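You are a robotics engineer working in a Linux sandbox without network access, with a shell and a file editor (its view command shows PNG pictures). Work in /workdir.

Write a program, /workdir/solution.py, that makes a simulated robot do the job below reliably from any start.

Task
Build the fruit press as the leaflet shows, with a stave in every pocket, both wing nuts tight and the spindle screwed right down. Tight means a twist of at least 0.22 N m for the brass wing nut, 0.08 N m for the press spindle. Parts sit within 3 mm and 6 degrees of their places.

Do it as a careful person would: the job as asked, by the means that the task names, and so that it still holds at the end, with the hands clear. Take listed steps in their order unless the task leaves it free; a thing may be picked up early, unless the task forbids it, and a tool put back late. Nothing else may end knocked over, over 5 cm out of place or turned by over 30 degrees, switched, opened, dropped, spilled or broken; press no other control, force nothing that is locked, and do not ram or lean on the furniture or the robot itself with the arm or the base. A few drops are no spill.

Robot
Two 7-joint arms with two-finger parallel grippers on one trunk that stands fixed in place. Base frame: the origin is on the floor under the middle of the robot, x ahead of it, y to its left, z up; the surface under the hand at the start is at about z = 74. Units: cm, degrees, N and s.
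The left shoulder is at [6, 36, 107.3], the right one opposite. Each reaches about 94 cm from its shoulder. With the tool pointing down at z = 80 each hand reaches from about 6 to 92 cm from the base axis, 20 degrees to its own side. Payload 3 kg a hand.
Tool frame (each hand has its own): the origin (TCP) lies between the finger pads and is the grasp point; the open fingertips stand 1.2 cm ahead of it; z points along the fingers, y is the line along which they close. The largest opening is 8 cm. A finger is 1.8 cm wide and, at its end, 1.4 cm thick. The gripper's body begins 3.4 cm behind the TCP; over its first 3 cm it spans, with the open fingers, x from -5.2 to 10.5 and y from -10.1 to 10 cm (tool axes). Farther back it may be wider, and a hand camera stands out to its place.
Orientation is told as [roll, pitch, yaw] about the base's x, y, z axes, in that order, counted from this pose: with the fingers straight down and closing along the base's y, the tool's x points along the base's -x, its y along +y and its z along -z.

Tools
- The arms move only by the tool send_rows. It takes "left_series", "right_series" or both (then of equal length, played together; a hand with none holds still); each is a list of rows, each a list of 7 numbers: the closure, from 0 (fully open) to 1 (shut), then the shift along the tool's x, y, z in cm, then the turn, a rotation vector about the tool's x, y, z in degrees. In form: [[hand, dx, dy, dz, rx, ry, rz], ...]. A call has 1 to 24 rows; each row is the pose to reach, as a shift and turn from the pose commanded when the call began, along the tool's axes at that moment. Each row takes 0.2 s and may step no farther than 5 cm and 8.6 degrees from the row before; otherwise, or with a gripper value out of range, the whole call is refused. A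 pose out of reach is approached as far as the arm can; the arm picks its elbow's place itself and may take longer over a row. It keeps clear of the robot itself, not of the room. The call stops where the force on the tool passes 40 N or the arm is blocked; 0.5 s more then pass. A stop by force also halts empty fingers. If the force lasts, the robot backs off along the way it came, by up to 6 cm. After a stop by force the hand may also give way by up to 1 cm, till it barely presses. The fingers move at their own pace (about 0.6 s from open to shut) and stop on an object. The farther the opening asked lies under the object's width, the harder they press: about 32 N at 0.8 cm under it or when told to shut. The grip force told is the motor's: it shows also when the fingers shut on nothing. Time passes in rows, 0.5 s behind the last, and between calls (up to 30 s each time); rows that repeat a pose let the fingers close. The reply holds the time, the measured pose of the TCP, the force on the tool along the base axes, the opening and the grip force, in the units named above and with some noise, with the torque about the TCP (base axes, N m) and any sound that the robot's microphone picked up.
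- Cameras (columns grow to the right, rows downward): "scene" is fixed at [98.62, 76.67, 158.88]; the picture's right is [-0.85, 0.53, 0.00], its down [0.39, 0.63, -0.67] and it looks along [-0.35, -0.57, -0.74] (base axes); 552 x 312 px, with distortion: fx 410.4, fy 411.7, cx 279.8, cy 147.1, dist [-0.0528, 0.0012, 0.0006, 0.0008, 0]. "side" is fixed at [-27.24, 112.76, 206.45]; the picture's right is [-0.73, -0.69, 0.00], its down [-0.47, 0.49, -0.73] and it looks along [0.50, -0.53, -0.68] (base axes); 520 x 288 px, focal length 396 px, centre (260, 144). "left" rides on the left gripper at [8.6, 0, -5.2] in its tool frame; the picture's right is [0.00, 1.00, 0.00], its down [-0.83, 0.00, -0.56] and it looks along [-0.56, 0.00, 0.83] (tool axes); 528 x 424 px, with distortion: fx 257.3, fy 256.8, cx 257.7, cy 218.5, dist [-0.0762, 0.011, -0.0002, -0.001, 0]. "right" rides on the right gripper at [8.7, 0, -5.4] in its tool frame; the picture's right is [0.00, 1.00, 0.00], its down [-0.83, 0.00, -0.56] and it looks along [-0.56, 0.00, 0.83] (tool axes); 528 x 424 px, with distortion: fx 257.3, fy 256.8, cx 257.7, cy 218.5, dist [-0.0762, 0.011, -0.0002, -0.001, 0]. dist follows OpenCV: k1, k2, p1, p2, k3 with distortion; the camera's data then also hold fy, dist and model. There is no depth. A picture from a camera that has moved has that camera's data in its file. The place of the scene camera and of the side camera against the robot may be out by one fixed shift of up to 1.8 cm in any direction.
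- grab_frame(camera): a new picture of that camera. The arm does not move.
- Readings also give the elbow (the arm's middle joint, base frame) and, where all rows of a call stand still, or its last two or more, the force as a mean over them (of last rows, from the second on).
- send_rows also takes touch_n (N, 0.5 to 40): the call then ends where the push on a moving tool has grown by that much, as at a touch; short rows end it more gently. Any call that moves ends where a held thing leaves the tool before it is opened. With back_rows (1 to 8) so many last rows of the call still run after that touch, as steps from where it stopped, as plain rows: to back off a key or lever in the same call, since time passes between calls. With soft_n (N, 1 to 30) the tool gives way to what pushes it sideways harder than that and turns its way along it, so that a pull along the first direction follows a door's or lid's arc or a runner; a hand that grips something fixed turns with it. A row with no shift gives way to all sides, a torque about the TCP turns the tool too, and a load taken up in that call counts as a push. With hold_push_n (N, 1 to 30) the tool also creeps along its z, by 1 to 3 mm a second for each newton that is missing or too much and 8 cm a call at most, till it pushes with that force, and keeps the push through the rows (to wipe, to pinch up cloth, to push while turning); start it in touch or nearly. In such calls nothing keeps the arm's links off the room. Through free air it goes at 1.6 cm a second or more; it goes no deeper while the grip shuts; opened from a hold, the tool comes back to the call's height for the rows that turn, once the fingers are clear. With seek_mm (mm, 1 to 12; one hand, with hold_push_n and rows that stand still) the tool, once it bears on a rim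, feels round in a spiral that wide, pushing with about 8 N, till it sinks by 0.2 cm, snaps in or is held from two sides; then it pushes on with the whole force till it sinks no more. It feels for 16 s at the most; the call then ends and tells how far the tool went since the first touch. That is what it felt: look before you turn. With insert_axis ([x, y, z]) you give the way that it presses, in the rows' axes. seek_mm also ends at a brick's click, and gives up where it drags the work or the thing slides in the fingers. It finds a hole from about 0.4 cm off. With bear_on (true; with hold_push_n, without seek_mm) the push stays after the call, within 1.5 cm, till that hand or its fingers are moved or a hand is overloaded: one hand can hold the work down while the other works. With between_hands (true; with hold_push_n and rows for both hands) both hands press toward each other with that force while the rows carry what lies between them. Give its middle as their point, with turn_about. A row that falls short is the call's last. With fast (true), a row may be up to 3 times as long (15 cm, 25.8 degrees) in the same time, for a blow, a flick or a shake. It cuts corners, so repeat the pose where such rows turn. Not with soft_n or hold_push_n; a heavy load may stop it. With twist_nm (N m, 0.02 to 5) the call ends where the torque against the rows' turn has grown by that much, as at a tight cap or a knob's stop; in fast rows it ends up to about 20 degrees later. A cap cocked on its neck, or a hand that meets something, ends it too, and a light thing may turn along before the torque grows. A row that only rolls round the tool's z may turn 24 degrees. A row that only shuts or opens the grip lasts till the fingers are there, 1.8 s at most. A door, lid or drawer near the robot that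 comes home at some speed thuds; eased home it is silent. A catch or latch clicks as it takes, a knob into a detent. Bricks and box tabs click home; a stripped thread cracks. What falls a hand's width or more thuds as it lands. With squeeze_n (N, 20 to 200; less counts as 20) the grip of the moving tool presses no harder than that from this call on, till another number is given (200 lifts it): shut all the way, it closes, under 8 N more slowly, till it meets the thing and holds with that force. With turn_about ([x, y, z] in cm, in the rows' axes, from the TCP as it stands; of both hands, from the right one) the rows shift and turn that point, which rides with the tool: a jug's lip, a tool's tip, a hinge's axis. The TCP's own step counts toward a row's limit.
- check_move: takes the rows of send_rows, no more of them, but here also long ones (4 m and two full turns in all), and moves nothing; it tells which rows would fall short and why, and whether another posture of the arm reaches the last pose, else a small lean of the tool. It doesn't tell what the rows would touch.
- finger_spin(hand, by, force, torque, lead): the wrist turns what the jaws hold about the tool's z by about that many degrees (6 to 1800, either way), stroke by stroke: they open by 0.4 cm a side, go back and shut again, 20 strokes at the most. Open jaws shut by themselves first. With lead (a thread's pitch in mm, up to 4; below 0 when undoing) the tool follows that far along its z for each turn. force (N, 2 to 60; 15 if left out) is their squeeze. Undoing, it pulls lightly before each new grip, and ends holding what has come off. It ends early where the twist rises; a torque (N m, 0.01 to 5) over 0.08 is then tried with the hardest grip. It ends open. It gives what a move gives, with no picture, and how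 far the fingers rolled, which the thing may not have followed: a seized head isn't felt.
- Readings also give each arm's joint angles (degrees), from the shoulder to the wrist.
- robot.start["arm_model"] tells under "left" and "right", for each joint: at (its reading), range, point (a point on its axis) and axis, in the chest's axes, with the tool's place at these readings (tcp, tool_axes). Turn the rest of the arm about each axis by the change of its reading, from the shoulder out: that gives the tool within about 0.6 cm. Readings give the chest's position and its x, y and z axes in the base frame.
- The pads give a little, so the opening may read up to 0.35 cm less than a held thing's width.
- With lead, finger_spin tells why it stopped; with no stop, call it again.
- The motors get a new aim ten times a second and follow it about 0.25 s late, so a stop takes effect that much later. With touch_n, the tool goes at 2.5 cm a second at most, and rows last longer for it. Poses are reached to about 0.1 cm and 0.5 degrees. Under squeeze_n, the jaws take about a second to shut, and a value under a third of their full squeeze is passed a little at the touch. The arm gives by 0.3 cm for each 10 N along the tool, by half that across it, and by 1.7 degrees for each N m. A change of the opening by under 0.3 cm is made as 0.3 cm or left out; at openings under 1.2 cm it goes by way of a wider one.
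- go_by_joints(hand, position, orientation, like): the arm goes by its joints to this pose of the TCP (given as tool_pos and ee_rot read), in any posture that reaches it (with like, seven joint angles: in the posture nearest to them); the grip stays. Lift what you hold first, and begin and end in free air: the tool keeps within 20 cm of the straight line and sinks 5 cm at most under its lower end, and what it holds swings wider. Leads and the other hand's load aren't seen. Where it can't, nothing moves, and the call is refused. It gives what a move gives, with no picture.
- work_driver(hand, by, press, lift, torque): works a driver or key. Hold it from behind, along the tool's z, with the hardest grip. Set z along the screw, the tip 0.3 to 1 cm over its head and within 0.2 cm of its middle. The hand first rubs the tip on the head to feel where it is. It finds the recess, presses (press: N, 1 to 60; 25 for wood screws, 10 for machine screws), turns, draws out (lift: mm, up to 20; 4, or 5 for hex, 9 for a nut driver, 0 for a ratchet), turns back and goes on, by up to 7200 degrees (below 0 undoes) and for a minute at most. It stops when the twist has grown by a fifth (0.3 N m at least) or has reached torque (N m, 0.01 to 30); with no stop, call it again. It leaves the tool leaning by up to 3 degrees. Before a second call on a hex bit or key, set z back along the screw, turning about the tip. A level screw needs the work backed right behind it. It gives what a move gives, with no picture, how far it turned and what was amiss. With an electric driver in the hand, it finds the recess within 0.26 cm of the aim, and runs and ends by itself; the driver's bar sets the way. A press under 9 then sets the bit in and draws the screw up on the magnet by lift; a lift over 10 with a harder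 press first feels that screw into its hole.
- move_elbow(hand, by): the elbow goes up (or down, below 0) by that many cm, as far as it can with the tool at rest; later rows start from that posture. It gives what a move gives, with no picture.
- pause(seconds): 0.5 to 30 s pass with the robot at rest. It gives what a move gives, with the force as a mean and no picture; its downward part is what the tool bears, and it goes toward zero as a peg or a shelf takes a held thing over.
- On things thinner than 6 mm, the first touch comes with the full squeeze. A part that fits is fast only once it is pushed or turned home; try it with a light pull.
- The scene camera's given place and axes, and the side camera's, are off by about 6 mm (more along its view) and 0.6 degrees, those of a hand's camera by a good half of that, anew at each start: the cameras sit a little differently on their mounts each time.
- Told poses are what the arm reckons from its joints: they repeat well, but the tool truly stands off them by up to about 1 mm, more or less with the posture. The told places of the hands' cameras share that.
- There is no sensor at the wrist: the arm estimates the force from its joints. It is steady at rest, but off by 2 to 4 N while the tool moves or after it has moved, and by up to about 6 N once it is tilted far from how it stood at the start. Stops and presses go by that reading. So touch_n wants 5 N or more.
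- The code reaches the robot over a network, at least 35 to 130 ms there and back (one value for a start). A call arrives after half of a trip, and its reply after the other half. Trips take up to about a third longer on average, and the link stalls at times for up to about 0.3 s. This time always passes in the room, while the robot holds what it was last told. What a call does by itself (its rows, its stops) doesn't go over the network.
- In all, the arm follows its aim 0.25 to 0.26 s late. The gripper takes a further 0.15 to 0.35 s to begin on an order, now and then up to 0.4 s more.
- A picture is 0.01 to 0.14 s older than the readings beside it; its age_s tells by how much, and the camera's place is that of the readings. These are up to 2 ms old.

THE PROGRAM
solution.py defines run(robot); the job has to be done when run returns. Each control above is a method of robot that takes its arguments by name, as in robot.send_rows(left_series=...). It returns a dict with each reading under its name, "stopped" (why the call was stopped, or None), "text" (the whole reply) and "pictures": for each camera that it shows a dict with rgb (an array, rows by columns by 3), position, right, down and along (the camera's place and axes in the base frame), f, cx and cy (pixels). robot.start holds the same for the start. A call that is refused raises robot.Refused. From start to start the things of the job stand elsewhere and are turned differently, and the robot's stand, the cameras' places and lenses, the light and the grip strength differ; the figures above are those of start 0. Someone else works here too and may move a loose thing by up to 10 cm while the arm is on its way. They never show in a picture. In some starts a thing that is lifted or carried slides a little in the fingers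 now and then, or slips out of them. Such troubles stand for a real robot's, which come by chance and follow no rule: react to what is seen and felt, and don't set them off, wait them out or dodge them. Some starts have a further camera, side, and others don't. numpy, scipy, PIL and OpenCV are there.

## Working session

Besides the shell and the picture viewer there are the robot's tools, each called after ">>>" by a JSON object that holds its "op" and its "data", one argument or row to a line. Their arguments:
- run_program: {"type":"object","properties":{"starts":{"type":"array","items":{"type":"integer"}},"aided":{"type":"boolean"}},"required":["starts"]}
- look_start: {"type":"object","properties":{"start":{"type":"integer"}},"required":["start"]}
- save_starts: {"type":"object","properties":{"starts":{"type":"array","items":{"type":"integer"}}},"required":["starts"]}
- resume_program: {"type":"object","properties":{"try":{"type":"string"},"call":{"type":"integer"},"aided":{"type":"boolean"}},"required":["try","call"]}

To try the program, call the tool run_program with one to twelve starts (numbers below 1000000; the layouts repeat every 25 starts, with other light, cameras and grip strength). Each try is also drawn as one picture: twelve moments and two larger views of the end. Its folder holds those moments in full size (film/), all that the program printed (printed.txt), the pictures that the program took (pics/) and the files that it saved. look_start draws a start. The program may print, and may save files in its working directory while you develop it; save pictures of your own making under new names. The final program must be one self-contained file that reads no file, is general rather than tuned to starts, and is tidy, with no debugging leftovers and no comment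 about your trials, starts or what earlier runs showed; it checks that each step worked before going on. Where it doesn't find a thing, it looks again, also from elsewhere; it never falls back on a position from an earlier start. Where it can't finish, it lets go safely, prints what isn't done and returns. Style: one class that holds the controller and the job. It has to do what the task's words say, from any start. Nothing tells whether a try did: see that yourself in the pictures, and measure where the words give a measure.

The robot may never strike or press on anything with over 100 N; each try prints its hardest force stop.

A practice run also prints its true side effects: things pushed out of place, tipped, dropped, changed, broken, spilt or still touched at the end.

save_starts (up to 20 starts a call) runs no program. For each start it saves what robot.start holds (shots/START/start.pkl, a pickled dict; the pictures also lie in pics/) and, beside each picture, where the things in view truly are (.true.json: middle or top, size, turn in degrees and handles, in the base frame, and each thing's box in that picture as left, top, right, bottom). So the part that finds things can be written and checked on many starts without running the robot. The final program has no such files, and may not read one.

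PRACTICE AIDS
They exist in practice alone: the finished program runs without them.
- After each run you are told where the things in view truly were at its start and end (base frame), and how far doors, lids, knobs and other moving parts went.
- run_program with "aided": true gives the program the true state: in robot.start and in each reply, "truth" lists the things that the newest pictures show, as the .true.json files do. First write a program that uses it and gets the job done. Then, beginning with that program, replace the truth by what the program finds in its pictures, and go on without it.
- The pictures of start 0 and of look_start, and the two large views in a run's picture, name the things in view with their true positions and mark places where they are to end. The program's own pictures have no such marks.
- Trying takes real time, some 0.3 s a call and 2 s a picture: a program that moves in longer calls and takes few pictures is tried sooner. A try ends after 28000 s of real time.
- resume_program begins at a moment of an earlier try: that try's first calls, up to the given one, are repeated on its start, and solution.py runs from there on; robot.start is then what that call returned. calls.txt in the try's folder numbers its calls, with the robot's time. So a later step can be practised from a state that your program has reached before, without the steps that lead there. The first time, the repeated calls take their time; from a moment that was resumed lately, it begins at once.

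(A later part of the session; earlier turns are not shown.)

```bash
cd /workdir; cat src/3_*.py src/4_*.py
```

```text
# ---------------------------------------------------------------- pictures

CAMERA = np.array([8.6, 0.0, -5.2])
CAMERA_AXIS = np.array([-0.56, 0.0, 0.83])
CELL = 0.25


def finger_boxes(gap):
    """The fingers in the tool frame, as pairs of corners; the one at -y is the mirror image."""
    return [((-0.9, gap / 2, back), (0.9, gap / 2 + thickness, ahead))
            for back, ahead, thickness in ((-0.8, 1.2, 1.5), (-2.1, -0.8, 2.2), (-3.4, -2.1, 2.9))]


def make_view(picture, lens, tool, gap):
    """A hand camera's picture; the lens holds what has been learnt about that camera."""
    u, _, vt = np.linalg.svd(np.array([picture["right"], picture["down"], picture["along"]], float).T)
    view = SimpleNamespace(rgb=picture["rgb"].astype(np.float32), lens=lens, tool=tool, cache={},
                           told=frame(transform(tool, lens.place), u @ vt),
                           focal=np.array([picture["f"], picture.get("fy", picture["f"])]),
                           centre=np.array([picture["cx"], picture["cy"]]),
                           distortion=np.array(picture.get("dist", np.zeros(5)), float))
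    view.open = np.ones(view.rgb.shape[:2], np.uint8)
    view.open[:3] = view.open[-28:] = view.open[:, :3] = view.open[:, -3:] = 0
    for low, high in finger_boxes(gap):
        for side in (1, -1):
            corners = [(x, side * y, z) for x in (low[0], high[0]) for y in (low[1], high[1]) for z in (low[2], high[2])]
            hull = cv2.convexHull(project(view, transform(tool, corners)).astype(np.int32))
            cv2.fillConvexPoly(view.open, hull, 0)
            cv2.polylines(view.open, [hull], True, 0, 7)
    return view


def camera_pose(view, mount=None):
    mount = view.lens.mount if mount is None else mount
    return view.told @ frame(mount[:3], rotation(mount[3:6]))


def project(view, points, mount=None):
    camera = camera_pose(view, mount)
    local = (points - camera[:3, 3]) @ camera[:3, :3]
    x, y = np.moveaxis(np.clip(local[..., :2] / np.maximum(local[..., 2:], 0.5), -2, 2), -1, 0)
    k1, k2, p1, p2, k3 = view.distortion
    r2 = x * x + y * y
    radial = 1 + r2 * (k1 + r2 * (k2 + r2 * k3))
    bent = np.stack([x * radial + 2 * p1 * x * y + p2 * (r2 + 2 * x * x),
                     y * radial + 2 * p2 * x * y + p1 * (r2 + 2 * y * y)], -1)
    return bent * view.focal + view.centre


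def sample(image, pixels, method=cv2.INTER_LINEAR):
    pixels = pixels.astype(np.float32)
    return cv2.remap(image, pixels[..., 0], pixels[..., 1], method, borderMode=cv2.BORDER_REPLICATE)


def in_sight(view, pixels):
    u, v = np.moveaxis(np.rint(pixels).astype(int), -1, 0)
    return view.open[v.clip(0, view.open.shape[0] - 1), u.clip(0, view.open.shape[1] - 1)] > 0


def channel(view, name):
    """A picture's brightness in one mix of colours, or in several, for finding edges."""
    if name not in view.cache:
        wood = (-1, 3, -2)
        weights = {"R": (1, 0, 0), "red": (0.8, -1.1, 0), "yellow": (0.3, 0.7, -1), "wood": wood, "grey": (0.4, 0.3, 0.3),
                   "any": (0.4, 0.3, 0.3), "dark": (-0.4, -0.3, -0.3), "all": np.c_[np.eye(3), wood]}
        view.cache[name] = view.rgb @ np.float32(weights[name])
    return view.cache[name]


def hues(view):
    logs = np.log(cv2.GaussianBlur(view.rgb, (0, 0), 0.6) + 8)
    return np.dstack([logs[..., 0] - logs[..., 1], logs[..., 1] - logs[..., 2]]), logs.mean(2)


def colour_class(view, name):
    """How much each pixel belongs to a class of colours, from 0 to 1."""
    if "classes" not in view.cache:
        def ramp(value, width):
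            return np.clip(value / width, 0, 1).astype(np.float32)
        hue, light = hues(view)
        a, b = np.moveaxis(hue - view.lens.table_hue, -1, 0)
        around = median_filter(cv2.resize(light, None, fx=0.125, fy=0.125, interpolation=cv2.INTER_AREA), 11)
        contrast = light - cv2.resize(around, light.shape[::-1])
        red, plain = ramp(a - b - 0.12, 0.25), 1 - ramp(abs(a + b) - 0.22, 0.15)
        view.cache["classes"] = {
            "red": red, "yellow": ramp(b - 0.22, 0.2) * ramp(b - a, 0.12), "warm": ramp(a + b - 0.22, 0.2) * (1 - red),
            "wood": ramp(b - 0.15, 0.12) * ramp(b - a, 0.08),
            "steel": ramp(contrast - 0.02, 0.2) * plain, "black": ramp(-contrast - 0.2, 0.4) * plain,
            "hole": ramp(cv2.GaussianBlur(light, (0, 0), 6) - light - 0.1, 0.4)}
    return view.cache["classes"][name]


def plan_view(views, xs, ys, height, name, cover=None):
    """One class of colours on a level plane, merged from all pictures in which the cover does not hide it."""
    points = np.stack([*np.meshgrid(xs, ys, indexing="ij"), np.full((len(xs), len(ys)), TABLE + height)], -1)
    total, weights = 0, 1e-12
    for view in views:
        pixels = project(view, points)
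        weight = in_sight(view, pixels) / ((points - view.told[:3, 3]) ** 2).sum(-1) ** 2
        weight *= unobstructed(view, points, cover)
        total, weights = total + weight * sample(colour_class(view, name), pixels), weights + weight
    return (total / weights).astype(np.float32)


def detect(views, kind, region, count=1, allowed=None, yaws=None, cover=None):
    """The best matches (score, pose) of a part on the table, within the region (x0, x1, y0, y1) and where allowed."""
    size = {"pan": 13.5, "beam": 15.5, "rack": 16, "hoop": 9, "leaflet": 25}.get(kind, 7)
    xs, ys = (np.arange(low - size, high + size, CELL) for low, high in (region[:2], region[2:]))
    half = round(size / CELL)
    u, v = np.meshgrid(*[np.arange(-half, half + 1) * CELL] * 2, indexing="ij")
    planes = [plan_view(views, xs, ys, height, name, cover) for height, name, _, _ in pattern_of(kind, u, v)]
    best, best_yaw = -np.inf, 0
    for yaw in np.arange(0, max(SYMMETRY[kind], 1), 4 if size > 10 else 7.5) if yaws is None else yaws:
        c, s = heading(yaw)[:2]
        layers = pattern_of(kind, c * u + s * v, c * v - s * u)
        score = sum(cv2.matchTemplate(plane, (inside / inside.sum() - outside / outside.sum()).astype(np.float32), cv2.TM_CCORR)
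                    for plane, (_, _, inside, outside) in zip(planes, layers)) / len(layers)
        best_yaw, best = np.where(score > best, yaw, best_yaw), np.maximum(best, score)
    xs, ys, matches = xs[half:-half], ys[half:-half], []
    if allowed is not None:
        best[~allowed(np.stack(np.meshgrid(xs, ys, indexing="ij"), -1))] = -np.inf
    for _ in range(count):
        i, j = np.unravel_index(best.argmax(), best.shape)
        matches.append((float(best[i, j]), upright(xs[i], ys[j], TABLE, best_yaw[i, j])))
        best[np.hypot(xs[:, None] - xs[i], ys - ys[j]) < 3] = -np.inf
    return matches


def carve(views, name, region, cover, alike, cell):
    """Points in the space over the region, and how surely each holds something of a class of colours.

    Two pictures must show the colour there, other than on the things that are alike, and none may show another.
    """
    points = np.stack(np.meshgrid(np.arange(*region[:2], cell), np.arange(*region[2:], cell), TABLE + np.arange(cell / 2, 14, cell), indexing="ij"), -1)
    support = veto = 0
    for view in views:
        pixels = project(view, points)
        colour = sample(colour_class(view, name), pixels.reshape(len(pixels), -1, 2)).reshape(points.shape[:3])
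        shown = in_sight(view, pixels) & unobstructed(view, points, cover, 1.0)
        support, veto = support + shown * colour * unobstructed(view, points, alike, -100), veto + shown * (1 - colour)
    return points, np.clip(support - 1, 0, 1) * np.clip(1.2 - 1.5 * veto, 0, 1)


def detect_staves(views, region, cover, alike, count=3, cell=0.5):
    """The best matches (score, pose) of a stave that lies, leans or stands anywhere in the region; its roll is left open."""
    points, solid = carve(views, "wood", region, cover, alike, cell)
    solid = gaussian_filter(solid, 1.0, mode="constant")
    ways = np.array([rotation(UP * yaw) @ rotation((0, lean, 0)) for lean in range(0, 91, 10)
                     for yaw in np.arange(0, 360, 10 / max(heading(lean)[1], 0.03))])
    matches = []
    while len(matches) < count and solid.max() > 0.1:
        middles = np.argwhere(solid > 0.5 * solid.max())
        middles = middles[::math.ceil(len(middles) / 500)]
        steps = np.linspace(-0.45, 0.45, 9)[:, None, None] * STAVE / cell * ways[:, :, 2]
        scores = map_coordinates(solid, np.moveaxis(middles[:, None, None] + steps, -1, 0), order=1).mean(1)
        k, way = np.unravel_index(scores.argmax(), scores.shape)
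        pose = frame(points[tuple(middles[k])], ways[way]) @ upright(z=-STAVE / 2)
        matches.append((float(scores[k, way]), pose))
        local = transform(inverse(pose), points)
        solid[(np.hypot(local[..., 0], local[..., 1]) < 2) & (abs(local[..., 2] - STAVE / 2) < 6)] = 0
    return matches


def find_edges(view, edges, name, reach, mount):
    """Looks along each edge's normal for the nearest strong step: its pixel, the normal, whether there is one.

    In several colours at once, for the outline of a plain body, it takes the first strong step on the way out.
    """
    pixels = project(view, edges[:, :3], mount)
    along = project(view, edges[:, :3] + 0.02 * edges[:, 3:6], mount) - pixels
    along /= np.linalg.norm(along, axis=1)[:, None] + 1e-9
    normal = np.c_[-along[:, 1], along[:, 0]]
    normal *= np.where(((project(view, edges[:, :3] + 0.02 * edges[:, 6:], mount) - pixels) * normal).sum(1) < 0, -1, 1)[:, None]
    steps = np.arange(-reach - 2, reach + 2.01, 0.25)
    track = pixels[:, None] + steps[:, None] * normal[:, None]
    profile = sum(sample(channel(view, name), track + k * along[:, None], cv2.INTER_CUBIC) for k in (-1, 0, 1)) / 3
    slope = -4 * gaussian_filter1d(profile, 2.0, axis=1, order=1)
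    if name in ("any", "all"):
        slope = abs(slope) if name == "any" else np.sqrt((slope ** 2).mean(2))
    peak = (slope >= np.roll(slope, 1, 1)) & (slope >= np.roll(slope, -1, 1)) & (abs(steps) <= reach)
    if name == "all":
        peak &= slope > np.maximum(0.3 * (slope * peak).max(1, keepdims=True), 3.5)
        peak &= peak.cumsum(1) == 1
    row, at = np.arange(len(edges)), np.where(peak, slope * np.exp(-0.5 * (steps / reach) ** 2), -1).argmax(1).clip(1, len(steps) - 2)
    before, top, after = slope[row, at - 1], slope[row, at], slope[row, at + 1]
    offset = steps[at] + 0.125 * (before - after) / np.minimum(before - 2 * top + after, -1e-6)
    return pixels + offset[:, None] * normal, normal, peak[row, at] & (top > 2.0)


def depth_map(view, points):
    """How far the nearest of the points is in each patch of 4 x 4 pixels and its neighbours."""
    depth = np.full((view.rgb.shape[0] // 4 + 2, view.rgb.shape[1] // 4 + 2), 999, np.float32)
    ahead = (points - view.told[:3, 3]) @ view.told[:3, 2] > 2
    np.minimum.at(depth, patches(view, points[ahead]), np.linalg.norm(points[ahead] - view.told[:3, 3], axis=1))
    return cv2.erode(depth, np.ones((3, 3)))


def unobstructed(view, points, cover, margin=0.0):
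    """Which of the points lie in front of the cover's, or by less than the margin behind them."""
    nearest = np.inf if cover is None else depth_map(view, cover)[patches(view, points)]
    return np.linalg.norm(points - view.told[:3, 3], axis=-1) < nearest + margin


def patches(view, points):
    u, v = np.moveaxis(project(view, points) // 4, -1, 0).astype(int) + 1
    return v.clip(0, view.rgb.shape[0] // 4 + 1), u.clip(0, view.rgb.shape[1] // 4 + 1)


def fit(views, shape, pose, spread, reaches=(4, 3, 2, 1.5), axes=np.eye(3), cover=None, mount_spread=None, mount=None):
    """Fits a pose to the edges in the views; returns it, the share of its edges that were found, and the mount.

    shape(eye) gives the edges, spread how far each of the six freedoms (along the axes) is likely to be off,
    cover the points of things that may hide it. With mount_spread the camera's mount is fitted as well,
    beginning from the one given or from the one known.
    """
    sigma = np.r_[spread, [] if mount_spread is None else mount_spread]
    free = np.flatnonzero(sigma)
    state = np.r_[np.zeros(6), [] if mount_spread is None else views[0].lens.mount if mount is None else mount]
    depths = [None if cover is None else depth_map(view, cover) for view in views]

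    def mount_of(values):
        return None if mount_spread is None else values[6:]

    def misses(values):
        moved = nudged(pose, values, axes)
        return np.concatenate([((project(view, transform(moved, points), mount_of(values)) - pixels) * normals).sum(1)
                               for view, points, pixels, normals in found])

    for reach in reaches:
        now, found, expected = nudged(pose, state, axes), [], 0
        for view, depth in zip(views, depths):
            eye = camera_pose(view, mount_of(state))[:3, 3]
            for local, name in shape(transform(inverse(now), eye)):
                edges = placed(now, local)
                shown = in_sight(view, project(view, edges[:, :3], mount_of(state)))
                if depth is not None:
                    shown &= np.linalg.norm(edges[:, :3] - view.told[:3, 3], axis=1) < depth[patches(view, edges[:, :3])] + 1.8
                if shown.any():
                    pixels, normals, good = find_edges(view, edges[shown], name, reach, mount_of(state))
                    found.append((view, local[shown][good, :3], pixels[good], normals[good]))
                    expected += shown.sum()
        if sum(len(points) for _, points, _, _ in found) < 8:
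            return pose, 0.0, mount_of(state)
        for _ in range(3):
            miss = misses(state)
            slopes = np.stack([(misses(state + 1e-4 * np.eye(len(state))[k]) - miss) / 1e-4 for k in free], 1)
            weight, stiffness = 1 / (1 + (4 * miss / reach) ** 2), (0.35 / sigma[free]) ** 2
            state[free] -= np.linalg.solve(slopes.T @ (slopes * weight[:, None]) + np.diag(stiffness),
                                           slopes.T @ (miss * weight) + stiffness * state[free])
    return nudged(pose, state, axes), float((abs(misses(state)) < 0.6 * reaches[-1]).sum() / expected), mount_of(state)


def best_fit(fits):
    return max(fits, key=lambda result: result[1])


def colour_share(views, kind, pose, cover):
    """How much of a part's colour the pictures show where it would be seen at a pose."""
    points, values = transform(pose, SOLIDS[kind][::3]), []
    for view in views:
        pixels = project(view, points)
        shown = in_sight(view, pixels) & unobstructed(view, points, cover, 0.5)
        values += list(sample(colour_class(view, COLOURS[kind]), pixels[None])[0][shown])
    return np.mean(values) if len(values) > 20 else 0.0


def table_front(views):
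    """The x of the table's near edge, before which the tiled floor shows."""
    xs = np.arange(25, 75, CELL)
    floor = np.median(plan_view(views, xs, np.arange(-35, 35, 1.0), 0, "warm"), axis=1) > 0.4
    return xs[np.cumsum(np.where(floor, 1.0, -1.0) * (np.cumsum(floor) > 0)).argmax()]


def table_side(views, front, start):
    """The y of the table's side that lies outward of the start, less a margin; the start if that side doesn't show."""
    ys = start + np.sign(start) * np.arange(0, 30, 0.5)
    floor = np.median(plan_view(views, np.arange(front + 2, 95), ys, 0, "warm"), axis=0) > 0.4
    return ys[max(0, floor.argmax() - 6)]


def table_hue(views):
    """The table's colour as a camera shows it."""
    points = np.array([(x, y, TABLE) for x in range(60, 85) for y in range(-55, 55, 2)])
    pixels = [project(view, points) for view in views]
    return np.median(np.vstack([sample(hues(view)[0], at[None])[0][in_sight(view, at)] for view, at in zip(views, pixels)]), axis=0)


# ---------------------------------------------------------------- room for the hands

SHOULDERS = {"left": np.array([6.0, 36.0, 107.3]), "right": np.array([6.0, -36.0, 107.3])}
WRIST_MIDDLE, WRIST_RANGE = {"left": -45.0, "right": 45.0}, 152.0
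WRIST_REACH, STROKE_END, ARM_GIVE = 71.3, -110.0, 1.7
ELBOW_UP = [-20, -27, 0, 150, 0, 55, -20]
MAP_CORNER, MAP_CELL, MAP_SHAPE = np.array([10.0, -95.0]), 0.2, (600, 950)
HAND = np.vstack([box_points((-2, -10.1, -5), (2, 10.1, -3.4), 0.55), box_points((-3.2, -10.1, -10), (3.2, 10.1, -5), 0.8),
                  box_points((-5.2, -3, -8), (-3.2, 3, -4.2), 0.7), box_points((3, -2.3, -9), (8.5, 2.3, -5), 0.7),
                  box_points((8.5, -2.3, -8), (10.6, 2.3, -4), 0.6), box_points((-4, -9.5, -16), (4, 9.5, -10), 0.8),
                  tube_points(4.8, 4.8, -26, -10, spacing=0.8)])


SEARCH = ((0, 0), (0, 0), (1, 0), (-1, 0), (0, 1), (0, -1), (1, 1), (-1, -1), (1, -1), (-1, 1), (2, 0), (-2, 0), (0, 2), (0, -2))


def cells(points):
    index = np.rint((points[..., :2] - MAP_CORNER) / MAP_CELL).astype(int)
    return index[..., 0].clip(0, MAP_SHAPE[0] - 1), index[..., 1].clip(0, MAP_SHAPE[1] - 1)


def terrain_of(things):
    """Maps of the table: the things' heights with a slim and with a wide margin, and the distance to the nearest."""
    height = np.zeros(MAP_SHAPE, np.float32)
    for thing in things:
        points = transform(thing.pose, SOLIDS[thing.kind])
        np.maximum.at(height, cells(points), points[:, 2])
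    slim, wide = (cv2.dilate(height, cv2.getStructuringElement(cv2.MORPH_ELLIPSE, (n, n))) for n in (3, 15))
    return SimpleNamespace(slim=np.maximum(slim, TABLE), wide=wide, costs={},
                           distance=cv2.distanceTransform(np.uint8(slim == 0), cv2.DIST_L2, 5) * MAP_CELL)


def wrist_of(hand, tool):
    """Where the wrist stands for a tool pose, and how far its last joint is from the middle of its range."""
    along = tool[:3, 2]
    flange = tool[:3, 3] - 20.7 * along
    outward = flange - SHOULDERS[hand]
    outward = unit(outward - along * (outward @ along))
    roll = math.degrees(math.atan2(np.cross(outward, tool[:3, 0]) @ along, -outward @ tool[:3, 0]))
    return flange - 8.8 * outward, wrapped(roll - WRIST_MIDDLE[hand])


def slack(hand, tool):
    """How much farther the arm could stretch at a tool pose; below 0 where it can't take the pose."""
    wrist, roll = wrist_of(hand, tool)
    stretch = np.linalg.norm(wrist - SHOULDERS[hand])
    return WRIST_REACH - stretch if abs(roll) < WRIST_RANGE and stretch > 24 else -99.0


def within_reach(hand, tool):
    """The tool pose, drawn in towards the shoulder as far as the arm needs it to be."""
    stretch = wrist_of(hand, tool)[0] - SHOULDERS[hand]
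    return frame(-stretch * (1, 1, 0) * max(0.0, 1 - WRIST_REACH / np.linalg.norm(stretch))) @ tool


@functools.cache
def hand_points(gap):
    finger = np.vstack([box_points(low, high, 0.45) for low, high in finger_boxes(gap)])
    return np.vstack([finger, finger * (1, -1, 1), HAND])


def arm_points(hand, tool, gap):
    """Points on the fingers, the hand and the underside of the wrist and forearm, which is less certain as the tool leans."""
    wrist = wrist_of(hand, tool)[0]
    forearm = unit(unit(SHOULDERS[hand] - wrist) + (0, SHOULDERS[hand][1] / 300, 0.36))
    along, across = (grid.reshape(-1, 1) for grid in np.meshgrid(np.arange(-4, 21.0), np.arange(-12, 13.0)))
    depth = 5.2 + np.linalg.norm(tool[:2, 2]) * abs(across) / 6 + np.minimum(along, 0) / 2
    underside = wrist + along * forearm + across * unit(np.cross(tool[:3, 2], forearm)) - depth * UP
    return np.vstack([transform(tool, hand_points(round(gap, 1))), underside])


def awkwardness(hand, tool, gap, terrain):
    """A cost for putting the hand there from above: high when stretched or close to things, infinite when it can't."""
    key = hand, gap, np.rint(100 * tool).astype(np.int32).tobytes()
    if key not in terrain.costs:
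        terrain.costs[key] = effort(hand, tool, gap, terrain)
    return terrain.costs[key]


def effort(hand, tool, gap, terrain):
    spare = slack(hand, tool)
    if spare < 0 or tool[2, 2] > -0.6:
        return math.inf
    points = arm_points(hand, tool, gap)
    at = cells(points)
    if (points[:, 2] - terrain.slim[at]).min() < 0.12:
        return math.inf
    near = (points[:, 2] - terrain.wide[at] < 0.6).sum()
    outward = tool[:3, 2] @ heading(bearing(tool[:3, 3] - SHOULDERS[hand])) if spare > 15 else 0.0
    across = -tool[1, 3] * np.sign(SHOULDERS[hand][1])
    return (0.25 * max(0.0, 4 - spare) + 0.4 * math.log1p(near) + 0.5 * (wrist_of(hand, tool)[1] / WRIST_RANGE) ** 2
            + 4 * max(0.0, outward - 0.45) + max(0.0, across - 5) / 8)


def fitting_grasps(kind):
    """The holds that a part can be put into the press with."""
    return [grasp for grasp in grasps_of(kind) if grasp.fits]


@functools.cache
def grasps_of(kind):
    """The ways to hold a part: the tool's pose in its frame, the width held, the opening to come with, a cost, and whether the
    part can be put into the press with it. A threaded part is put in with the tool along its axis, for the wrist to turn it."""
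    def leaning(position, yaws, pitches, width, opening, cost=0.0, fits=True, lying=np.eye(4)):
        return [SimpleNamespace(tool=inverse(lying) @ tool_at(position, yaw, pitch), width=width, opening=opening,
                                cost=cost + abs(pitch) / 15, fits=fits) for yaw in yaws for pitch in pitches]
    around, both = range(0, 360, 15), (0, 180)
    if kind == "pan":
        return leaning((0, 0, PAN_RIM + 0.05), range(15, 360, 30), (0, 10, 20, 30, -10, -20), 3.2, 3.2)
    if kind == "drain":
        fingertips = [grasp for yaw in around for grasp in leaning(0.9 * heading(yaw) + 2.75 * UP, (yaw,), (14, 18, 22, 26), 3.56, 5.6, 3, False)]
        return leaning((0, 0, 2.1), around, (0, 12, 22, 30, 36, -12), 3.56, 5.6) + fingertips
    if kind == "plate":
        return leaning((0, 0, 4.9), around, (0, 12, 22, 32, 42, 48, -12), 2.4, 4.8)
    if kind == "hoop":
        lugs = [grasp for side in (1, -1) for yaw in both for pitch, x, z in ((0, 7.6, 1.5), (12, 7.7, 1.5), (22, 7.85, 1.6), (32, 8.0, 1.65), (-12, 7.7, 1.5))
                for grasp in leaning((side * x, 0, z), (yaw,), (pitch,), 2.0, 3.8, 0.0 if (side > 0) == (yaw == 0) else 1.5)]
        return lugs + [grasp for angle in around if abs(wrapped(angle, 180)) >= 30
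                       for grasp in leaning(5.62 * heading(angle) + 1.64 * UP, (angle + 90, angle - 90), (0, 15, 30), 1.55, 3.6, 1.0, False)]
    if kind == "beam":
        return leaning((0, 0, 1.7), both, (0, 12, 22, 32, 42, -12), 3.2, 5.4)
    if kind == "stave":
        grasps = leaning((0, 0, STAVE - 0.3), both, (0,), 0.9, 3.4)
        for lying, width in STAVE_LYING:
            for x, pitch in ((3.4, 40), (3.5, 55), (3.7, 70), (3.9, 88), (3, 20), (3, 0), (0, 0), (0, -12), (0, 25)):
                for higher in (0, 0.25):
                    height = 0.14 + higher + heading(pitch) @ (1.2, 0.9, 0)
                    grasps += leaning((x, 0, height), (0,), (pitch,), width, width + 1.5, 4 * higher - pitch / 15, False, lying)
        return grasps
    if kind == "nut":
        fallen = [grasp for yaw, pitch, y, z in ((-90, 46, -0.6, 1.63), (-90, 20, -0.2, 1.58), (-90, 0, -0.4, 1.35), (90, 0, -0.4, 1.35), (90, -26, -0.2, 1.62))
                  for lying in NUT_LYING for higher in (0, 0.3) for grasp in leaning((0, y, z + higher), (yaw,), (pitch,), 3.4, 4.8, 3 + 4 * higher, False, lying)]
        return (leaning((0, 0, NUT_GRIP), both, (0,), 1.7, 3.2) + leaning((0, 0, NUT_GRIP), (20, -20, 160, 200), (0,), 1.7, 3.4, 0.8)
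                + leaning((0, 0, 2.1), (90, -90), (0,), 3.4, 4.8, 1.5) + leaning((0, 0, 2.1), (90, -90), (15, 30, -15), 3.4, 4.8, 1.5, False) + fallen)
    if kind == "spindle":
        grasps = leaning((0, 0, SPINDLE_GRIP), both, (0,), 2.4, 4.6) + leaning((0, 2.1, 1.63), (-90,), (40,), 2.4, 4.4, -2, False, SPINDLE_LYING)
        for yaw, pitch, y in ((90, 0, 1.9), (90, 15, 2.1), (90, 30, 2.25), (-90, 0, 1.9), (-90, -12, 2.15)):
            for shift, width in ((0, 2.4), (1.5, 1.3)):
                grasps += leaning((0, y + shift, 1.63), (yaw,), (pitch,), width, width + 1.4, (1.7 + shift) / 2, False, SPINDLE_LYING)
        return grasps + [grasp for x in (2.7, -2.7) for grasp in leaning((x, 0, 1.62), both, (0,), 1.2, 2.6, 2.5, False, SPINDLE_LYING)]
    raise KeyError(kind)
```

```bash
cd /workdir; cat src/5_*.py src/6_*.py
```

```text
class PressBuilder:
    """Moves the arms, keeps track of the things on the table and does the job.

    A step that finds that something went wrong raises RuntimeError; it is then tried again from a new look.
    """

    def __init__(self, robot):
        self.robot, self.reading = robot, robot.start
        self.aim = {hand: self.tool(hand) for hand in SHOULDERS}
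        self.opening = {hand: 8.0 for hand in SHOULDERS}
        self.lens = {hand: SimpleNamespace(place=transform(inverse(self.tool(hand)), robot.start["pictures"][hand]["position"]),
                                           mount=np.zeros(6), table_hue=None) for hand in SHOULDERS}
        self.things = {}
        self.load = None
        self.front = self.sides = self.first_views = None

    # ------------------------------------------------------------ arms

    def tool(self, hand):
        axes = Rotation.from_euler("xyz", self.reading[hand + "_ee_rot"], degrees=True).as_matrix()
        return frame(self.reading[hand + "_tool_pos"], axes @ TOOL_DOWN)

    def gap(self, hand):
        return self.reading[hand + "_finger_gap"]

    def send(self, hand, steps, **options):
        """One call of rows, given as poses in the frame of the present aim; returns why it stopped."""
        rows = [[1 - self.opening[hand] / 8, *step[:3, 3].tolist(), *rotvec(step).tolist()] for step in steps]
        self.reading = self.robot.send_rows(**{hand + "_series": rows}, **options)
        return self.reading["stopped"] or ("out of reach" if "out of reach" in self.reading["text"] else None)

    def follow(self, hand, poses, free=True, **options):
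        """Takes the tool through closely spaced poses; returns why it stopped early, or None.

        In free air half of the error that remains is taken into the aim, so that the next move makes up for it.
        """
        while poses:
            start = self.aim[hand]
            steps = [inverse(start) @ pose for pose in poses[:24]]
            count = next((k for k, step in enumerate(steps) if np.linalg.norm(rotvec(step)) > 100), len(steps))
            stopped = self.send(hand, steps[:count], **options)
            reached, poses = poses[count - 1], poses[count:]
            if not stopped:
                self.aim[hand] = between(reached, self.tool(hand), 0.5) if free else reached
            elif "touch_n" in options and apart(start, reached) < 0.2:
                self.aim[hand] = raised(reached, self.tool(hand)[2, 3] - reached[2, 3])
            else:
                self.aim[hand] = self.tool(hand)
            self.check_load(hand)
            if stopped:
                return stopped
        return None

    def check_load(self, hand):
        """Notices when the load has left the fingers; it is then to be looked for below the hand."""
        if self.load and self.load.hand == hand and (self.gap(hand) < 0.15 or "left the tool" in self.reading["text"]):
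            thing, last = self.things[self.load.name], self.tool(hand) @ self.load.hold
            thing.pose = upright(*(last - thing.pose)[:2, 3]) @ thing.pose
            self.load, self.opening[hand] = None, 8.0
            self.lose(thing.name, f"the {thing.name} slipped out of the fingers")

    def path(self, hand, start, end, step=4.4):
        """Poses from start to end along a straight line, turning the way round that the wrist allows."""
        def wrist_yaw(pose):
            natural = bearing(pose[:3, 3] - SHOULDERS[hand]) + WRIST_MIDDLE[hand] + wrist_of(hand, pose)[1]
            return natural + wrapped(yaw_of(pose) - natural)
        first, last = wrist_yaw(start), wrist_yaw(end)
        level = [frame(pose[:3, 3], rotation(-UP * yaw) @ pose[:3, :3]) for pose, yaw in ((start, first), (end, last))]
        turn = math.hypot(last - first, np.linalg.norm(rotvec(level[1] @ inverse(level[0]))))
        count = max(1, math.ceil(np.linalg.norm(end[:3, 3] - start[:3, 3]) / step), math.ceil(turn / 7))
        return [nudged(between(*level, share), np.r_[0, 0, 0, UP * (first + share * (last - first))])
                for share in np.arange(1, count + 1) / count]

    def move(self, hand, pose, step=4.4, **options):
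        return self.follow(hand, self.path(hand, self.aim[hand], pose, step), **options)

    def settle(self, hand, pose, lever=0.0, within=0.045):
        """Goes to a nearby pose and corrects till a point that far ahead of the TCP is where it should be."""
        for _ in range(4):
            if self.move(hand, pose):
                raise RuntimeError("the hand was stopped on its way")
            miss = transform(self.tool(hand), UP * lever) - transform(pose, UP * lever)
            if np.linalg.norm(miss[:2]) < within:
                break

    def lower(self, hand, pose, force=8, step=0.25):
        """Goes straight down towards the pose till it touches; returns how far above it the tool stands."""
        self.move(hand, pose, step, free=False, touch_n=force)
        return self.tool(hand)[2, 3] - pose[2, 3]

    def roll(self, hand, angle, step=23, **options):
        """Turns the tool about its own axis, clockwise as it looks; tells whether it was stopped."""
        count = max(1, math.ceil(abs(angle) / step))
        rows = [[1 - self.opening[hand] / 8, 0, 0, 0, 0, 0, angle * k / count] for k in range(1, count + 1)]
        self.reading = self.robot.send_rows(**{hand + "_series": rows}, **options)
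        self.aim[hand] = self.tool(hand) if self.reading["stopped"] else self.aim[hand] @ upright(yaw=angle)
        return bool(self.reading["stopped"])

    def grip(self, hand, opening):
        self.opening[hand] = min(opening, 8.0)
        self.send(hand, [np.eye(4)])
        return self.gap(hand)

    def headroom(self, hand, tool, terrain):
        """How far the hand and its load are above everything near them."""
        points = arm_points(hand, tool, max(self.opening[hand], self.gap(hand)))
        if self.load and self.load.hand == hand:
            points = np.vstack([points, transform(tool @ self.load.hold, SOLIDS[self.things[self.load.name].kind][::7])])
        return (points[:, 2] - np.maximum(terrain.wide[cells(points)], TABLE)).min()

    def travel(self, hand, goal):
        """Up, across above everything on the way, and down to the goal."""
        self.park("left" if hand == "right" else "right")
        self.go(hand, goal)

    def go(self, hand, goal):
        terrain = self.terrain()
        for _ in range(3):
            start = self.aim[hand]
            way = [start] + self.path(hand, start, goal)
            for _ in range(2):
                needed = max(pose[2, 3] + 2.0 - self.headroom(hand, pose, terrain) for pose in way)
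                way = [within_reach(hand, raised(pose, max(0.0, needed - pose[2, 3]))) for pose in way]
            across = [pose for a, b in zip(way, way[1:]) for pose in self.path(hand, a, b, 4.6)]
            poses = self.path(hand, start, way[0]) + way[:1] + across + way[-1:] + self.path(hand, way[-1], goal)
            stopped = self.follow(hand, poses)
            if not stopped:
                return
            if stopped != "out of reach":
                break
        raise RuntimeError(f"the {hand} hand was stopped on its way: {stopped}")

    def swivel(self, hand):
        """How far the upper arm has rolled; as that grows, the shoulder runs out of range."""
        return abs(self.reading[hand + "_joint angles"][2])

    def park(self, hand):
        """Takes a hand out of the way, and there brings its elbow back up."""
        rest = tool_at((40, SHOULDERS[hand][1] * 1.35, 103), 0)
        if apart(self.aim[hand], rest) > 1:
            self.go(hand, rest)
        if self.swivel(hand) > 25:
            with contextlib.suppress(self.robot.Refused):
                self.reading = self.robot.go_by_joints(hand=hand, position=rest[:3, 3].tolist(), orientation=[0, 0, 0], like=ELBOW_UP)
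                self.aim[hand] = self.tool(hand) if self.reading["stopped"] else rest
                self.check_load(hand)

    # ------------------------------------------------------------ eyes

    def known(self, *without):
        """The things whose places on the table and in the press are known, apart from those named."""
        without += (self.load.name,) if self.load else ()
        return [thing for name, thing in self.things.items() if name not in without and not (thing.lost and thing.kind == "stave")]

    def terrain(self, *without):
        return terrain_of(self.known(*without))

    def gap_to(self, names, points):
        """How near the points come to the things of those names, seen from above."""
        return terrain_of([self.things[name] for name in names]).distance[cells(points)].min()

    def cover(self, near, *without):
        """Points on whatever may hide something near a pose from a camera."""
        points = [transform(thing.pose, SOLIDS[thing.kind]) for thing in self.known("leaflet", *without) if apart(thing.pose, near) < 24]
        if self.load and self.load.name not in without:
            points.append(transform(self.tool(self.load.hand) @ self.load.hold, SOLIDS[self.things[self.load.name].kind]))
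        return np.vstack(points) if points else None

    def look(self, hand):
        self.send(hand, [np.eye(4)])
        self.check_load(hand)
        picture = self.robot.grab_frame(camera=hand)["pictures"][hand]
        return make_view(picture, self.lens[hand], self.tool(hand), self.gap(hand))

    def look_at(self, hand, point, distance=24.0, turn=0.0, aside=0.0, pitches=(12, 0, -10, -20, -30)):
        """A picture of a point from the side that is turned so far from the shoulder's; None if the arm can't get there."""
        terrain = self.terrain()
        for pitch in pitches:
            tool = tool_at(point, bearing(point - SHOULDERS[hand]) + turn, pitch)
            tool = tool @ frame((0, aside, 0) - CAMERA - distance * CAMERA_AXIS)
            tool = raised(tool, max(0.0, 2.0 - self.headroom(hand, tool, terrain)))
            if slack(hand, tool) > 0.5:
                self.travel(hand, tool)
                return self.look(hand)
        return None

    def overview(self, sway=0.0):
        """Two pictures of the table from each hand; the sway moves the places that they are taken from."""
        views = []
        for hand, side in (("right", -1), ("left", 1)):
            for camera, pitch in (((50 + sway, side * (20 - sway), 120 - sway), 14), ((62 - sway, side * (42 + sway), 116), 8)):
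                self.travel(hand, tool_at(camera, 0, pitch) @ frame(-CAMERA))
                views.append(self.look(hand))
            if self.lens[hand].table_hue is None:
                self.lens[hand].table_hue = table_hue(views[-2:])
        return views

    def close_views(self, point, distance=24.0, count=2, first=0):
        """Pictures of a point from different sides, taken by the nearer hand if it is free; the first sides may be left out."""
        views = []
        for hand in sorted(SHOULDERS, key=lambda hand: np.linalg.norm(point - SHOULDERS[hand]) + 30 * bool(self.load and self.load.hand == hand)):
            for turn in np.sign(WRIST_MIDDLE[hand]) * np.array([-15, 60, 150, -95, 20][first:]):
                views += filter(None, [self.look_at(hand, point, distance, turn)])
                if len(views) == count - first:
                    return views
        return views

    def note(self, name, kind, pose, carrier=None):
        self.things[name] = SimpleNamespace(name=name, kind=kind, pose=pose, carrier=carrier, lost=False, misses=0)

    def lose(self, name, trouble):
        self.things[name].lost, self.things[name].carrier = True, None
        raise RuntimeError(trouble)

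    def fitted(self, name):
        return self.things[name].carrier == "pan"

    def riders(self, name):
        return [thing for thing in self.things.values() if thing.carrier == name]

    def shift(self, name, pose):
        """Notes a new pose of a thing and of all that stands in it."""
        for thing in self.riders(name):
            thing.pose = pose @ inverse(self.things[name].pose) @ thing.pose
        self.things[name].pose = pose

    def candidates(self, name, kind, views, around=None):
        """Where the pictures seem to show a thing, near a point or anywhere on the table, the likeliest first."""
        region = (self.front - 1, 103, -72, 68)
        if around is not None:
            region = (max(region[0], around[0] - 17), around[0] + 17, around[1] - 17, around[1] + 17)
        others = [thing for thing in self.known(name) if thing.carrier != name and not thing.lost]
        distance, matches = terrain_of(others).distance, []
        staves = [transform(thing.pose, SOLIDS["stave"]) for thing in others if thing.kind == "stave"]
        cover = np.vstack(staves) if staves else None
        if kind == "stave":
            solids = {thing.name: transform(thing.pose, SOLIDS[thing.kind]) for thing in others if thing.kind != "leaflet"}
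            alike = np.vstack([points for other, points in solids.items() if self.things[other].kind in ("stave", "plate", "nut")])
            return [pose for score, pose in detect_staves(views, region, np.vstack(list(solids.values())), alike) if score > 0.1]
        for pattern in ("lying spindle", "standing spindle") if kind == "spindle" else (kind,):
            for score, pose in detect(views, pattern, region, 3, lambda at: distance[cells(at)] >= ROOM.get(pattern, 0), cover=cover):
                if pattern == "lying spindle":
                    pose = pose @ SPINDLE_LYING
                elif pattern == "standing spindle" and apart(pose, self.things["block"].pose) < 1.5:
                    pose = raised(pose, BLOCK_TOP - HUB_BOTTOM)
                elif pattern == "standing spindle" and apart(pose, self.things["block"].pose) > 8:
                    continue
                matches.append((score, pose))
        return [pose for score, pose in sorted(matches, key=lambda match: -match[0])[:4]]

    def survey(self):
        """Finds every thing: the large ones in an overview, so that they can't be taken for small ones, then those from near by."""
        views = self.first_views = self.overview()
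        self.front, self.things = table_front(views), {}
        for kind in ("pan", "leaflet", "beam", "hoop", "rack", "plate", "block", "drain"):
            if kind == "leaflet":
                pose = detect(views, kind, (self.things["pan"].pose[0, 3] + 8, 115, -30, 45), yaws=np.arange(-14, 15, 2))[0][1]
            else:
                pose = self.candidates(kind, kind, views)[0]
            self.note(kind, kind, pose)
            for k, slot in enumerate(SLOTS if kind == "rack" else ()):
                self.note(f"stave {k + 1}", "stave", pose @ slot, "rack")
        block = self.things["block"].pose
        views = views + self.close_views(transform(block, UP * 2), 28)
        for name in ("first nut", "second nut", "spindle"):
            self.note(name, name.split()[-1], block)
            if not self.find(name, views):
                raise RuntimeError(f"the {name} is nowhere to be seen")
        across = np.concatenate([transform(thing.pose, SOLIDS[thing.kind])[:, 1] for thing in self.known()])
        self.sides = [table_side(self.first_views, self.front, start) for start in (across.min() - 2, across.max() + 2)]

    def inspect(self, name, count=1):
        """Measures a thing from near by; tells whether it is where it was last seen."""
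        thing = self.things[name]
        middle = transform(thing.pose, (SOLIDS[thing.kind].min(0) + SOLIDS[thing.kind].max(0)) / 2)
        views = self.close_views(middle, 18 + SOLIDS[thing.kind][:, 0].max() / 2, count)
        return bool(views) and self.measure(name, views)

    def homes(self, name):
        """The places that are made for a part, each with the thing that it is in."""
        base = {"stave": "rack", "spindle": "block"}.get(self.things[name].kind)
        taken = [thing.pose for thing in self.riders("rack")]
        seats = {"rack": SLOTS, "block": [upright(z=BLOCK_TOP - HUB_BOTTOM, yaw=yaw) for yaw in range(0, 180, 30)]}.get(base, [])
        homes = [(base, self.things[base].pose @ seat) for seat in seats] + [("pan", self.things["pan"].pose @ seat) for seat in SEATS.get(name, [])[:6]]
        return [(base, pose) for base, pose in homes if base != "rack" or all(apart(pose, other) > 1 for other in taken)]

    def shown_at(self, name, home, views):
        """A part's pose in a place that is made for it, and how well the pictures show it there; 0 if they don't."""
        kind, cover = self.things[name].kind, self.cover(home, name)
        threaded = kind in THREADS
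        spread = (0.1, 0.1, 0.5 * threaded, 0, 0, 10 * threaded)
        pose, share, _ = fit(views, shape_of(kind), home, spread, (10, 7, 5, 3, 2)[0 if threaded else 2:], cover=cover)
        shown = share > 0.45 and apart(pose, home) < 0.4 and colour_share(views, kind, pose, cover) > 0.22
        return pose if threaded else home, share * shown

    def find_at_home(self, name, views):
        """Tells whether a part has come to rest in a place that is made for it, near where it was last seen."""
        thing = self.things[name]
        pose, share, base = best_fit([(None, 0, None)] + [(*self.shown_at(name, home, views), base)
                                                          for base, home in self.homes(name) if apart(home, thing.pose) < 14])
        if share:
            thing.pose, thing.carrier = pose, base
        return share > 0

    def find_ajar(self, name, views):
        """Tells whether one of the flat parts rests on the press, aslant or beside its seat."""
        thing = self.things[name]
        seat = self.things["pan"].pose @ SEATS[name][0]
        if apart(seat, thing.pose) > 14:
            return False
        cover = self.cover(seat, name)
        pose, share, _ = best_fit(fit(views, shape_of(thing.kind), raised(seat, height), (1, 1, 1, 8, 8, 8 * bool(SYMMETRY[thing.kind])),
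                                      (18, 13, 9, 7, 5, 3, 2), cover=cover) for height in (0.5, 1.5, 2.5))
        found = share > 0.6 and colour_share(views, thing.kind, pose, cover) > 0.4
        if found:
            thing.pose = pose
        return found

    def find(self, name, views=None):
        """Looks for a thing round the place where it was last seen, then all over the table; tells whether it was found."""
        thing = self.things[name]
        last, thing.lost, thing.carrier = thing.pose, False, None
        for attempt in range(4):
            around = None if attempt % 2 or views else last[:3, 3]
            views = views or (self.overview(2.0 * attempt) if around is None else self.close_views(around, 30 + 2 * attempt))
            if around is not None and self.find_at_home(name, views):
                return True
            if around is not None and name in ("drain", "hoop", "plate", "beam") and self.find_ajar(name, views):
                return True
            if thing.kind == "stave" and around is not None:
                views += self.close_views(around, 30 + 2 * attempt, 4, len(views))
            for pose in self.candidates(name, thing.kind, views, around):
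                if thing.kind == "rack":
                    pose = pose @ upright(yaw=180 * (abs(wrapped(yaw_of(pose) - yaw_of(last))) > 90))
                self.shift(name, pose)
                if self.inspect(name, 3 if thing.kind == "stave" else 1):
                    return True
            self.shift(name, last)
            views = None
        thing.lost = True
        return False

    def empty_pockets(self):
        filled = [thing.pose for thing in self.riders("pan") if thing.kind == "stave"]
        return [k for k in range(12) if all(apart(self.things["pan"].pose @ POCKETS[k], pose) > 1 for pose in filled)]

    def fit_pan(self, views, mount_spread=None):
        """Measures the pan where it was last seen, and with mount_spread the camera's mount too; tells whether it is there."""
        pan, spread, empty = self.things["pan"].pose, (1, 1, 0, 0, 0, 4), self.empty_pockets()
        cover = self.cover(pan, "pan")

        def shape(eye):
            sharp = [(pan_edges(empty), "R"), (post_edges(eye, not self.fitted("beam")), "any")]
            return sharp if len(empty) > 6 else sharp + edges_of("pan", eye)

        def fine(pose, _, mount):
            return fit(views, shape, pose, spread, (3, 2.5, 2, 1.5), cover=cover, mount_spread=mount_spread, mount=mount)

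        pose, share, mount = fine(pan, 0, None)
        if share < 0.85 or mount_spread:
            rough = [fit(views, shape_of("pan"), pan, spread, (16, 11, 7, 4, 3), cover=cover, mount_spread=loose) for loose in {None, mount_spread}]
            pose, share, mount = best_fit([(pose, share, mount)] + [fine(*start) for start in rough])
        if share > 0.72:
            self.shift("pan", pose)
            if mount_spread:
                views[0].lens.mount = mount
        return share > 0.72

    def calibrate(self, hand):
        """Finds how the hand's camera sits on its mount, from pictures of the pan taken all round."""
        middle, way = transform(self.things["pan"].pose, UP * PAN_RIM), np.sign(WRIST_MIDDLE[hand])
        views = [self.look_at(hand, middle, distance, way * turn, aside, pitches)
                 for turn, distance, aside, pitches in ((-85, 24, 0, (12, 0)), (0, 23, 10, (0, -10, -20)), (0, 27, -10, (0, -10, -20)),
                                                        (85, 24, 0, (12, 0)), (170, 23, 9, (15, 25)), (170, 26, -9, (25, 15)))]
        views = [view for view in views if view]
        if len(views) < 3 or not self.fit_pan(views, (0.5, 0.5, 0.7, 0.5, 0.5, 0.5)):
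            raise RuntimeError("the pan is not where it was seen")

    def measure(self, name, views):
        """Measures a thing on the table where it was last seen; tells whether it is there."""
        thing = self.things[name]
        if thing.kind == "pan":
            return self.fit_pan(views)
        if thing.kind == "spindle":
            return self.measure_spindle(views)
        if thing.kind == "stave":
            return self.measure_stave(name, views)
        staves = [inverse(thing.pose) @ stave.pose for stave in self.riders(name)]
        shape = functools.partial(rack_edges, staves=staves) if name == "rack" else shape_of(thing.kind)
        turn = 0 if thing.kind in ("drain", "plate") else 8
        cover = self.cover(thing.pose, name)
        pose, share, _ = best_fit(fit(views, shape, thing.pose, (1, 1, 0, 0, 0, turn), (26, 18, 12, 8, 5, 3, 2, 1.5)[first:], cover=cover)
                                  for first in (4, 2, 0))
        if share > 0.45:
            self.shift(name, pose)
        return share > 0.45 or thing.kind == "nut" and self.measure_fallen_nut(name, views)

    def measure_fallen_nut(self, name, views):
        thing = self.things[name]
        cover = self.cover(thing.pose, name)
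        pose, share, _ = best_fit(fit(views, shape_of("nut"), upright(*thing.pose[:2, 3], TABLE, yaw) @ lying, (1, 1, 0.05, 8, 8, 20),
                                      (12, 8, 5, 3, 2, 1.5), cover=cover) for lying in NUT_LYING for yaw in range(0, 360, 30))
        if share > 0.82:
            thing.pose = resting("nut", pose)
        return share > 0.82

    def confirm(self, name, view):
        if not self.measure(name, [view]):
            self.lose(name, f"the {name} is not where it was seen")

    def measure_spindle(self, views):
        """The spindle either stands or lies on its hub, with either end of its handle down."""
        thing = self.things["spindle"]
        lying, cover = lean_of(thing.pose) > 45, self.cover(thing.pose, "spindle")
        hub = upright(z=HANDLE - 1)
        spread = (0.6, 0.02, 0.6, 0.3, 6, 3) if lying else (0.6, 0.6, 0.05, 0, 0, 10)
        shape = shape_of("spindle", inverse(hub))
        pose, share, _ = best_fit(fit(views, shape, thing.pose @ hub @ upright(yaw=roll), spread, reaches, thing.pose[:3, :3], cover)
                                  for roll in (-9, 0, 9) for reaches in ((5, 4, 3, 2), (12, 8, 5, 3, 2), (24, 17, 12, 8, 5, 3, 2)))
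        if share < (0.45 if lying else 0.6):
            return False
        thing.pose = upright(*transform(pose, UP)[:2], TABLE, bearing(pose[:3, 2]) + 90) @ SPINDLE_LYING if lying else pose @ inverse(hub)
        return True

    def measure_stave(self, name, views):
        """A stave outside the rack may lie any way: several pictures tell how, and a single one only checks it."""
        thing, middle = self.things[name], upright(z=STAVE / 2)
        shape, cover, pose = shape_of("stave", inverse(middle)), self.cover(thing.pose, name), thing.pose @ middle
        choices = [thing.pose]
        if len(views) > 1:
            for steps in ([upright(yaw=roll) for roll in range(0, 180, 30)], [upright(z=shift) for shift in (0, -1.6, 1.6)]):
                pose = best_fit(fit(views, shape, pose @ step, (1, 1, 1, 10, 10, 30), (12, 8, 5, 3, 2), (pose @ step)[:3, :3], cover) for step in steps)[0]
            pose = max((pose @ inverse(middle) @ flip for flip in STAVE_FLIPS), key=lambda flipped: flipped[2, 2])
            level = [resting("stave", pose), resting("stave", pose @ upright(yaw=90)), upright(*pose[:2, 3], TABLE, yaw_of(pose))]
            level += [raised(rest, RACK_TOP) for rest in level]
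            choices = [rest for rest in level if abs(transform(rest - pose, [0 * UP, STAVE * UP])).max() < 0.7] or [pose]
        pose, share, _ = best_fit(fit(views, shape, choice @ middle, (0.3, 0.3, 0, 0, 0, 3), (6, 4, 3, 2), cover=cover) for choice in choices)
        if share < 0.5 or colour_share(views, "stave", pose @ inverse(middle), cover) < 0.45:
            return False
        thing.pose = pose @ inverse(middle)
        return True

    def measure_load(self, view):
        """Measures how the part sits in the fingers, where it may have slid or swung; tells whether it was seen."""
        load, axes = self.load, view.tool[:3, :3]
        kind, hold = self.things[load.name].kind, load.hold
        if kind == "stave" and load.grasp.fits:
            pose = fit([view], shape_of("stave tip", hold), view.tool, (0.4, 0, 0.05, 0, 3, 0), (16, 8, 4, 2), axes)[0]
            pose, share, _ = fit([view], shape_of("held stave", hold), pose, (0.05, 0.08, 0.03, 0.5, 0.3, 0.7), (4, 3, 2), axes)
        else:
            play, turn = (0.03, 5 if load.grasp.fits else 0.7) if kind in THREADS else (0.15, 0.7)
            shape = shape_of(kind, hold)
            steady = best_fit(fit([view], shape, view.tool @ upright(yaw=yaw), (play, 0.05, 0.08, 0.2, 0.4, turn), (7, 5, 3, 2), axes)
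                              for yaw in (0, turn, -turn))
            slid = best_fit(fit([view], shape, raised(view.tool, -drop), (0.3, 0.08, 0.3, 0.5, 3, turn), (18, 13, 9, 7, 5, 3, 2)[first:], axes)
                            for drop in (0, 0.5, 1.0) for first in (0, 3))
            way = np.linalg.norm(transform(slid[0] - view.tool, hold[:3, 3]))
            pose, share, _ = slid if slid[1] > steady[1] + 0.08 + 0.06 * way else steady
        if share > 0.45:
            load.hold = inverse(view.tool) @ pose @ hold
        return share > 0.45
```

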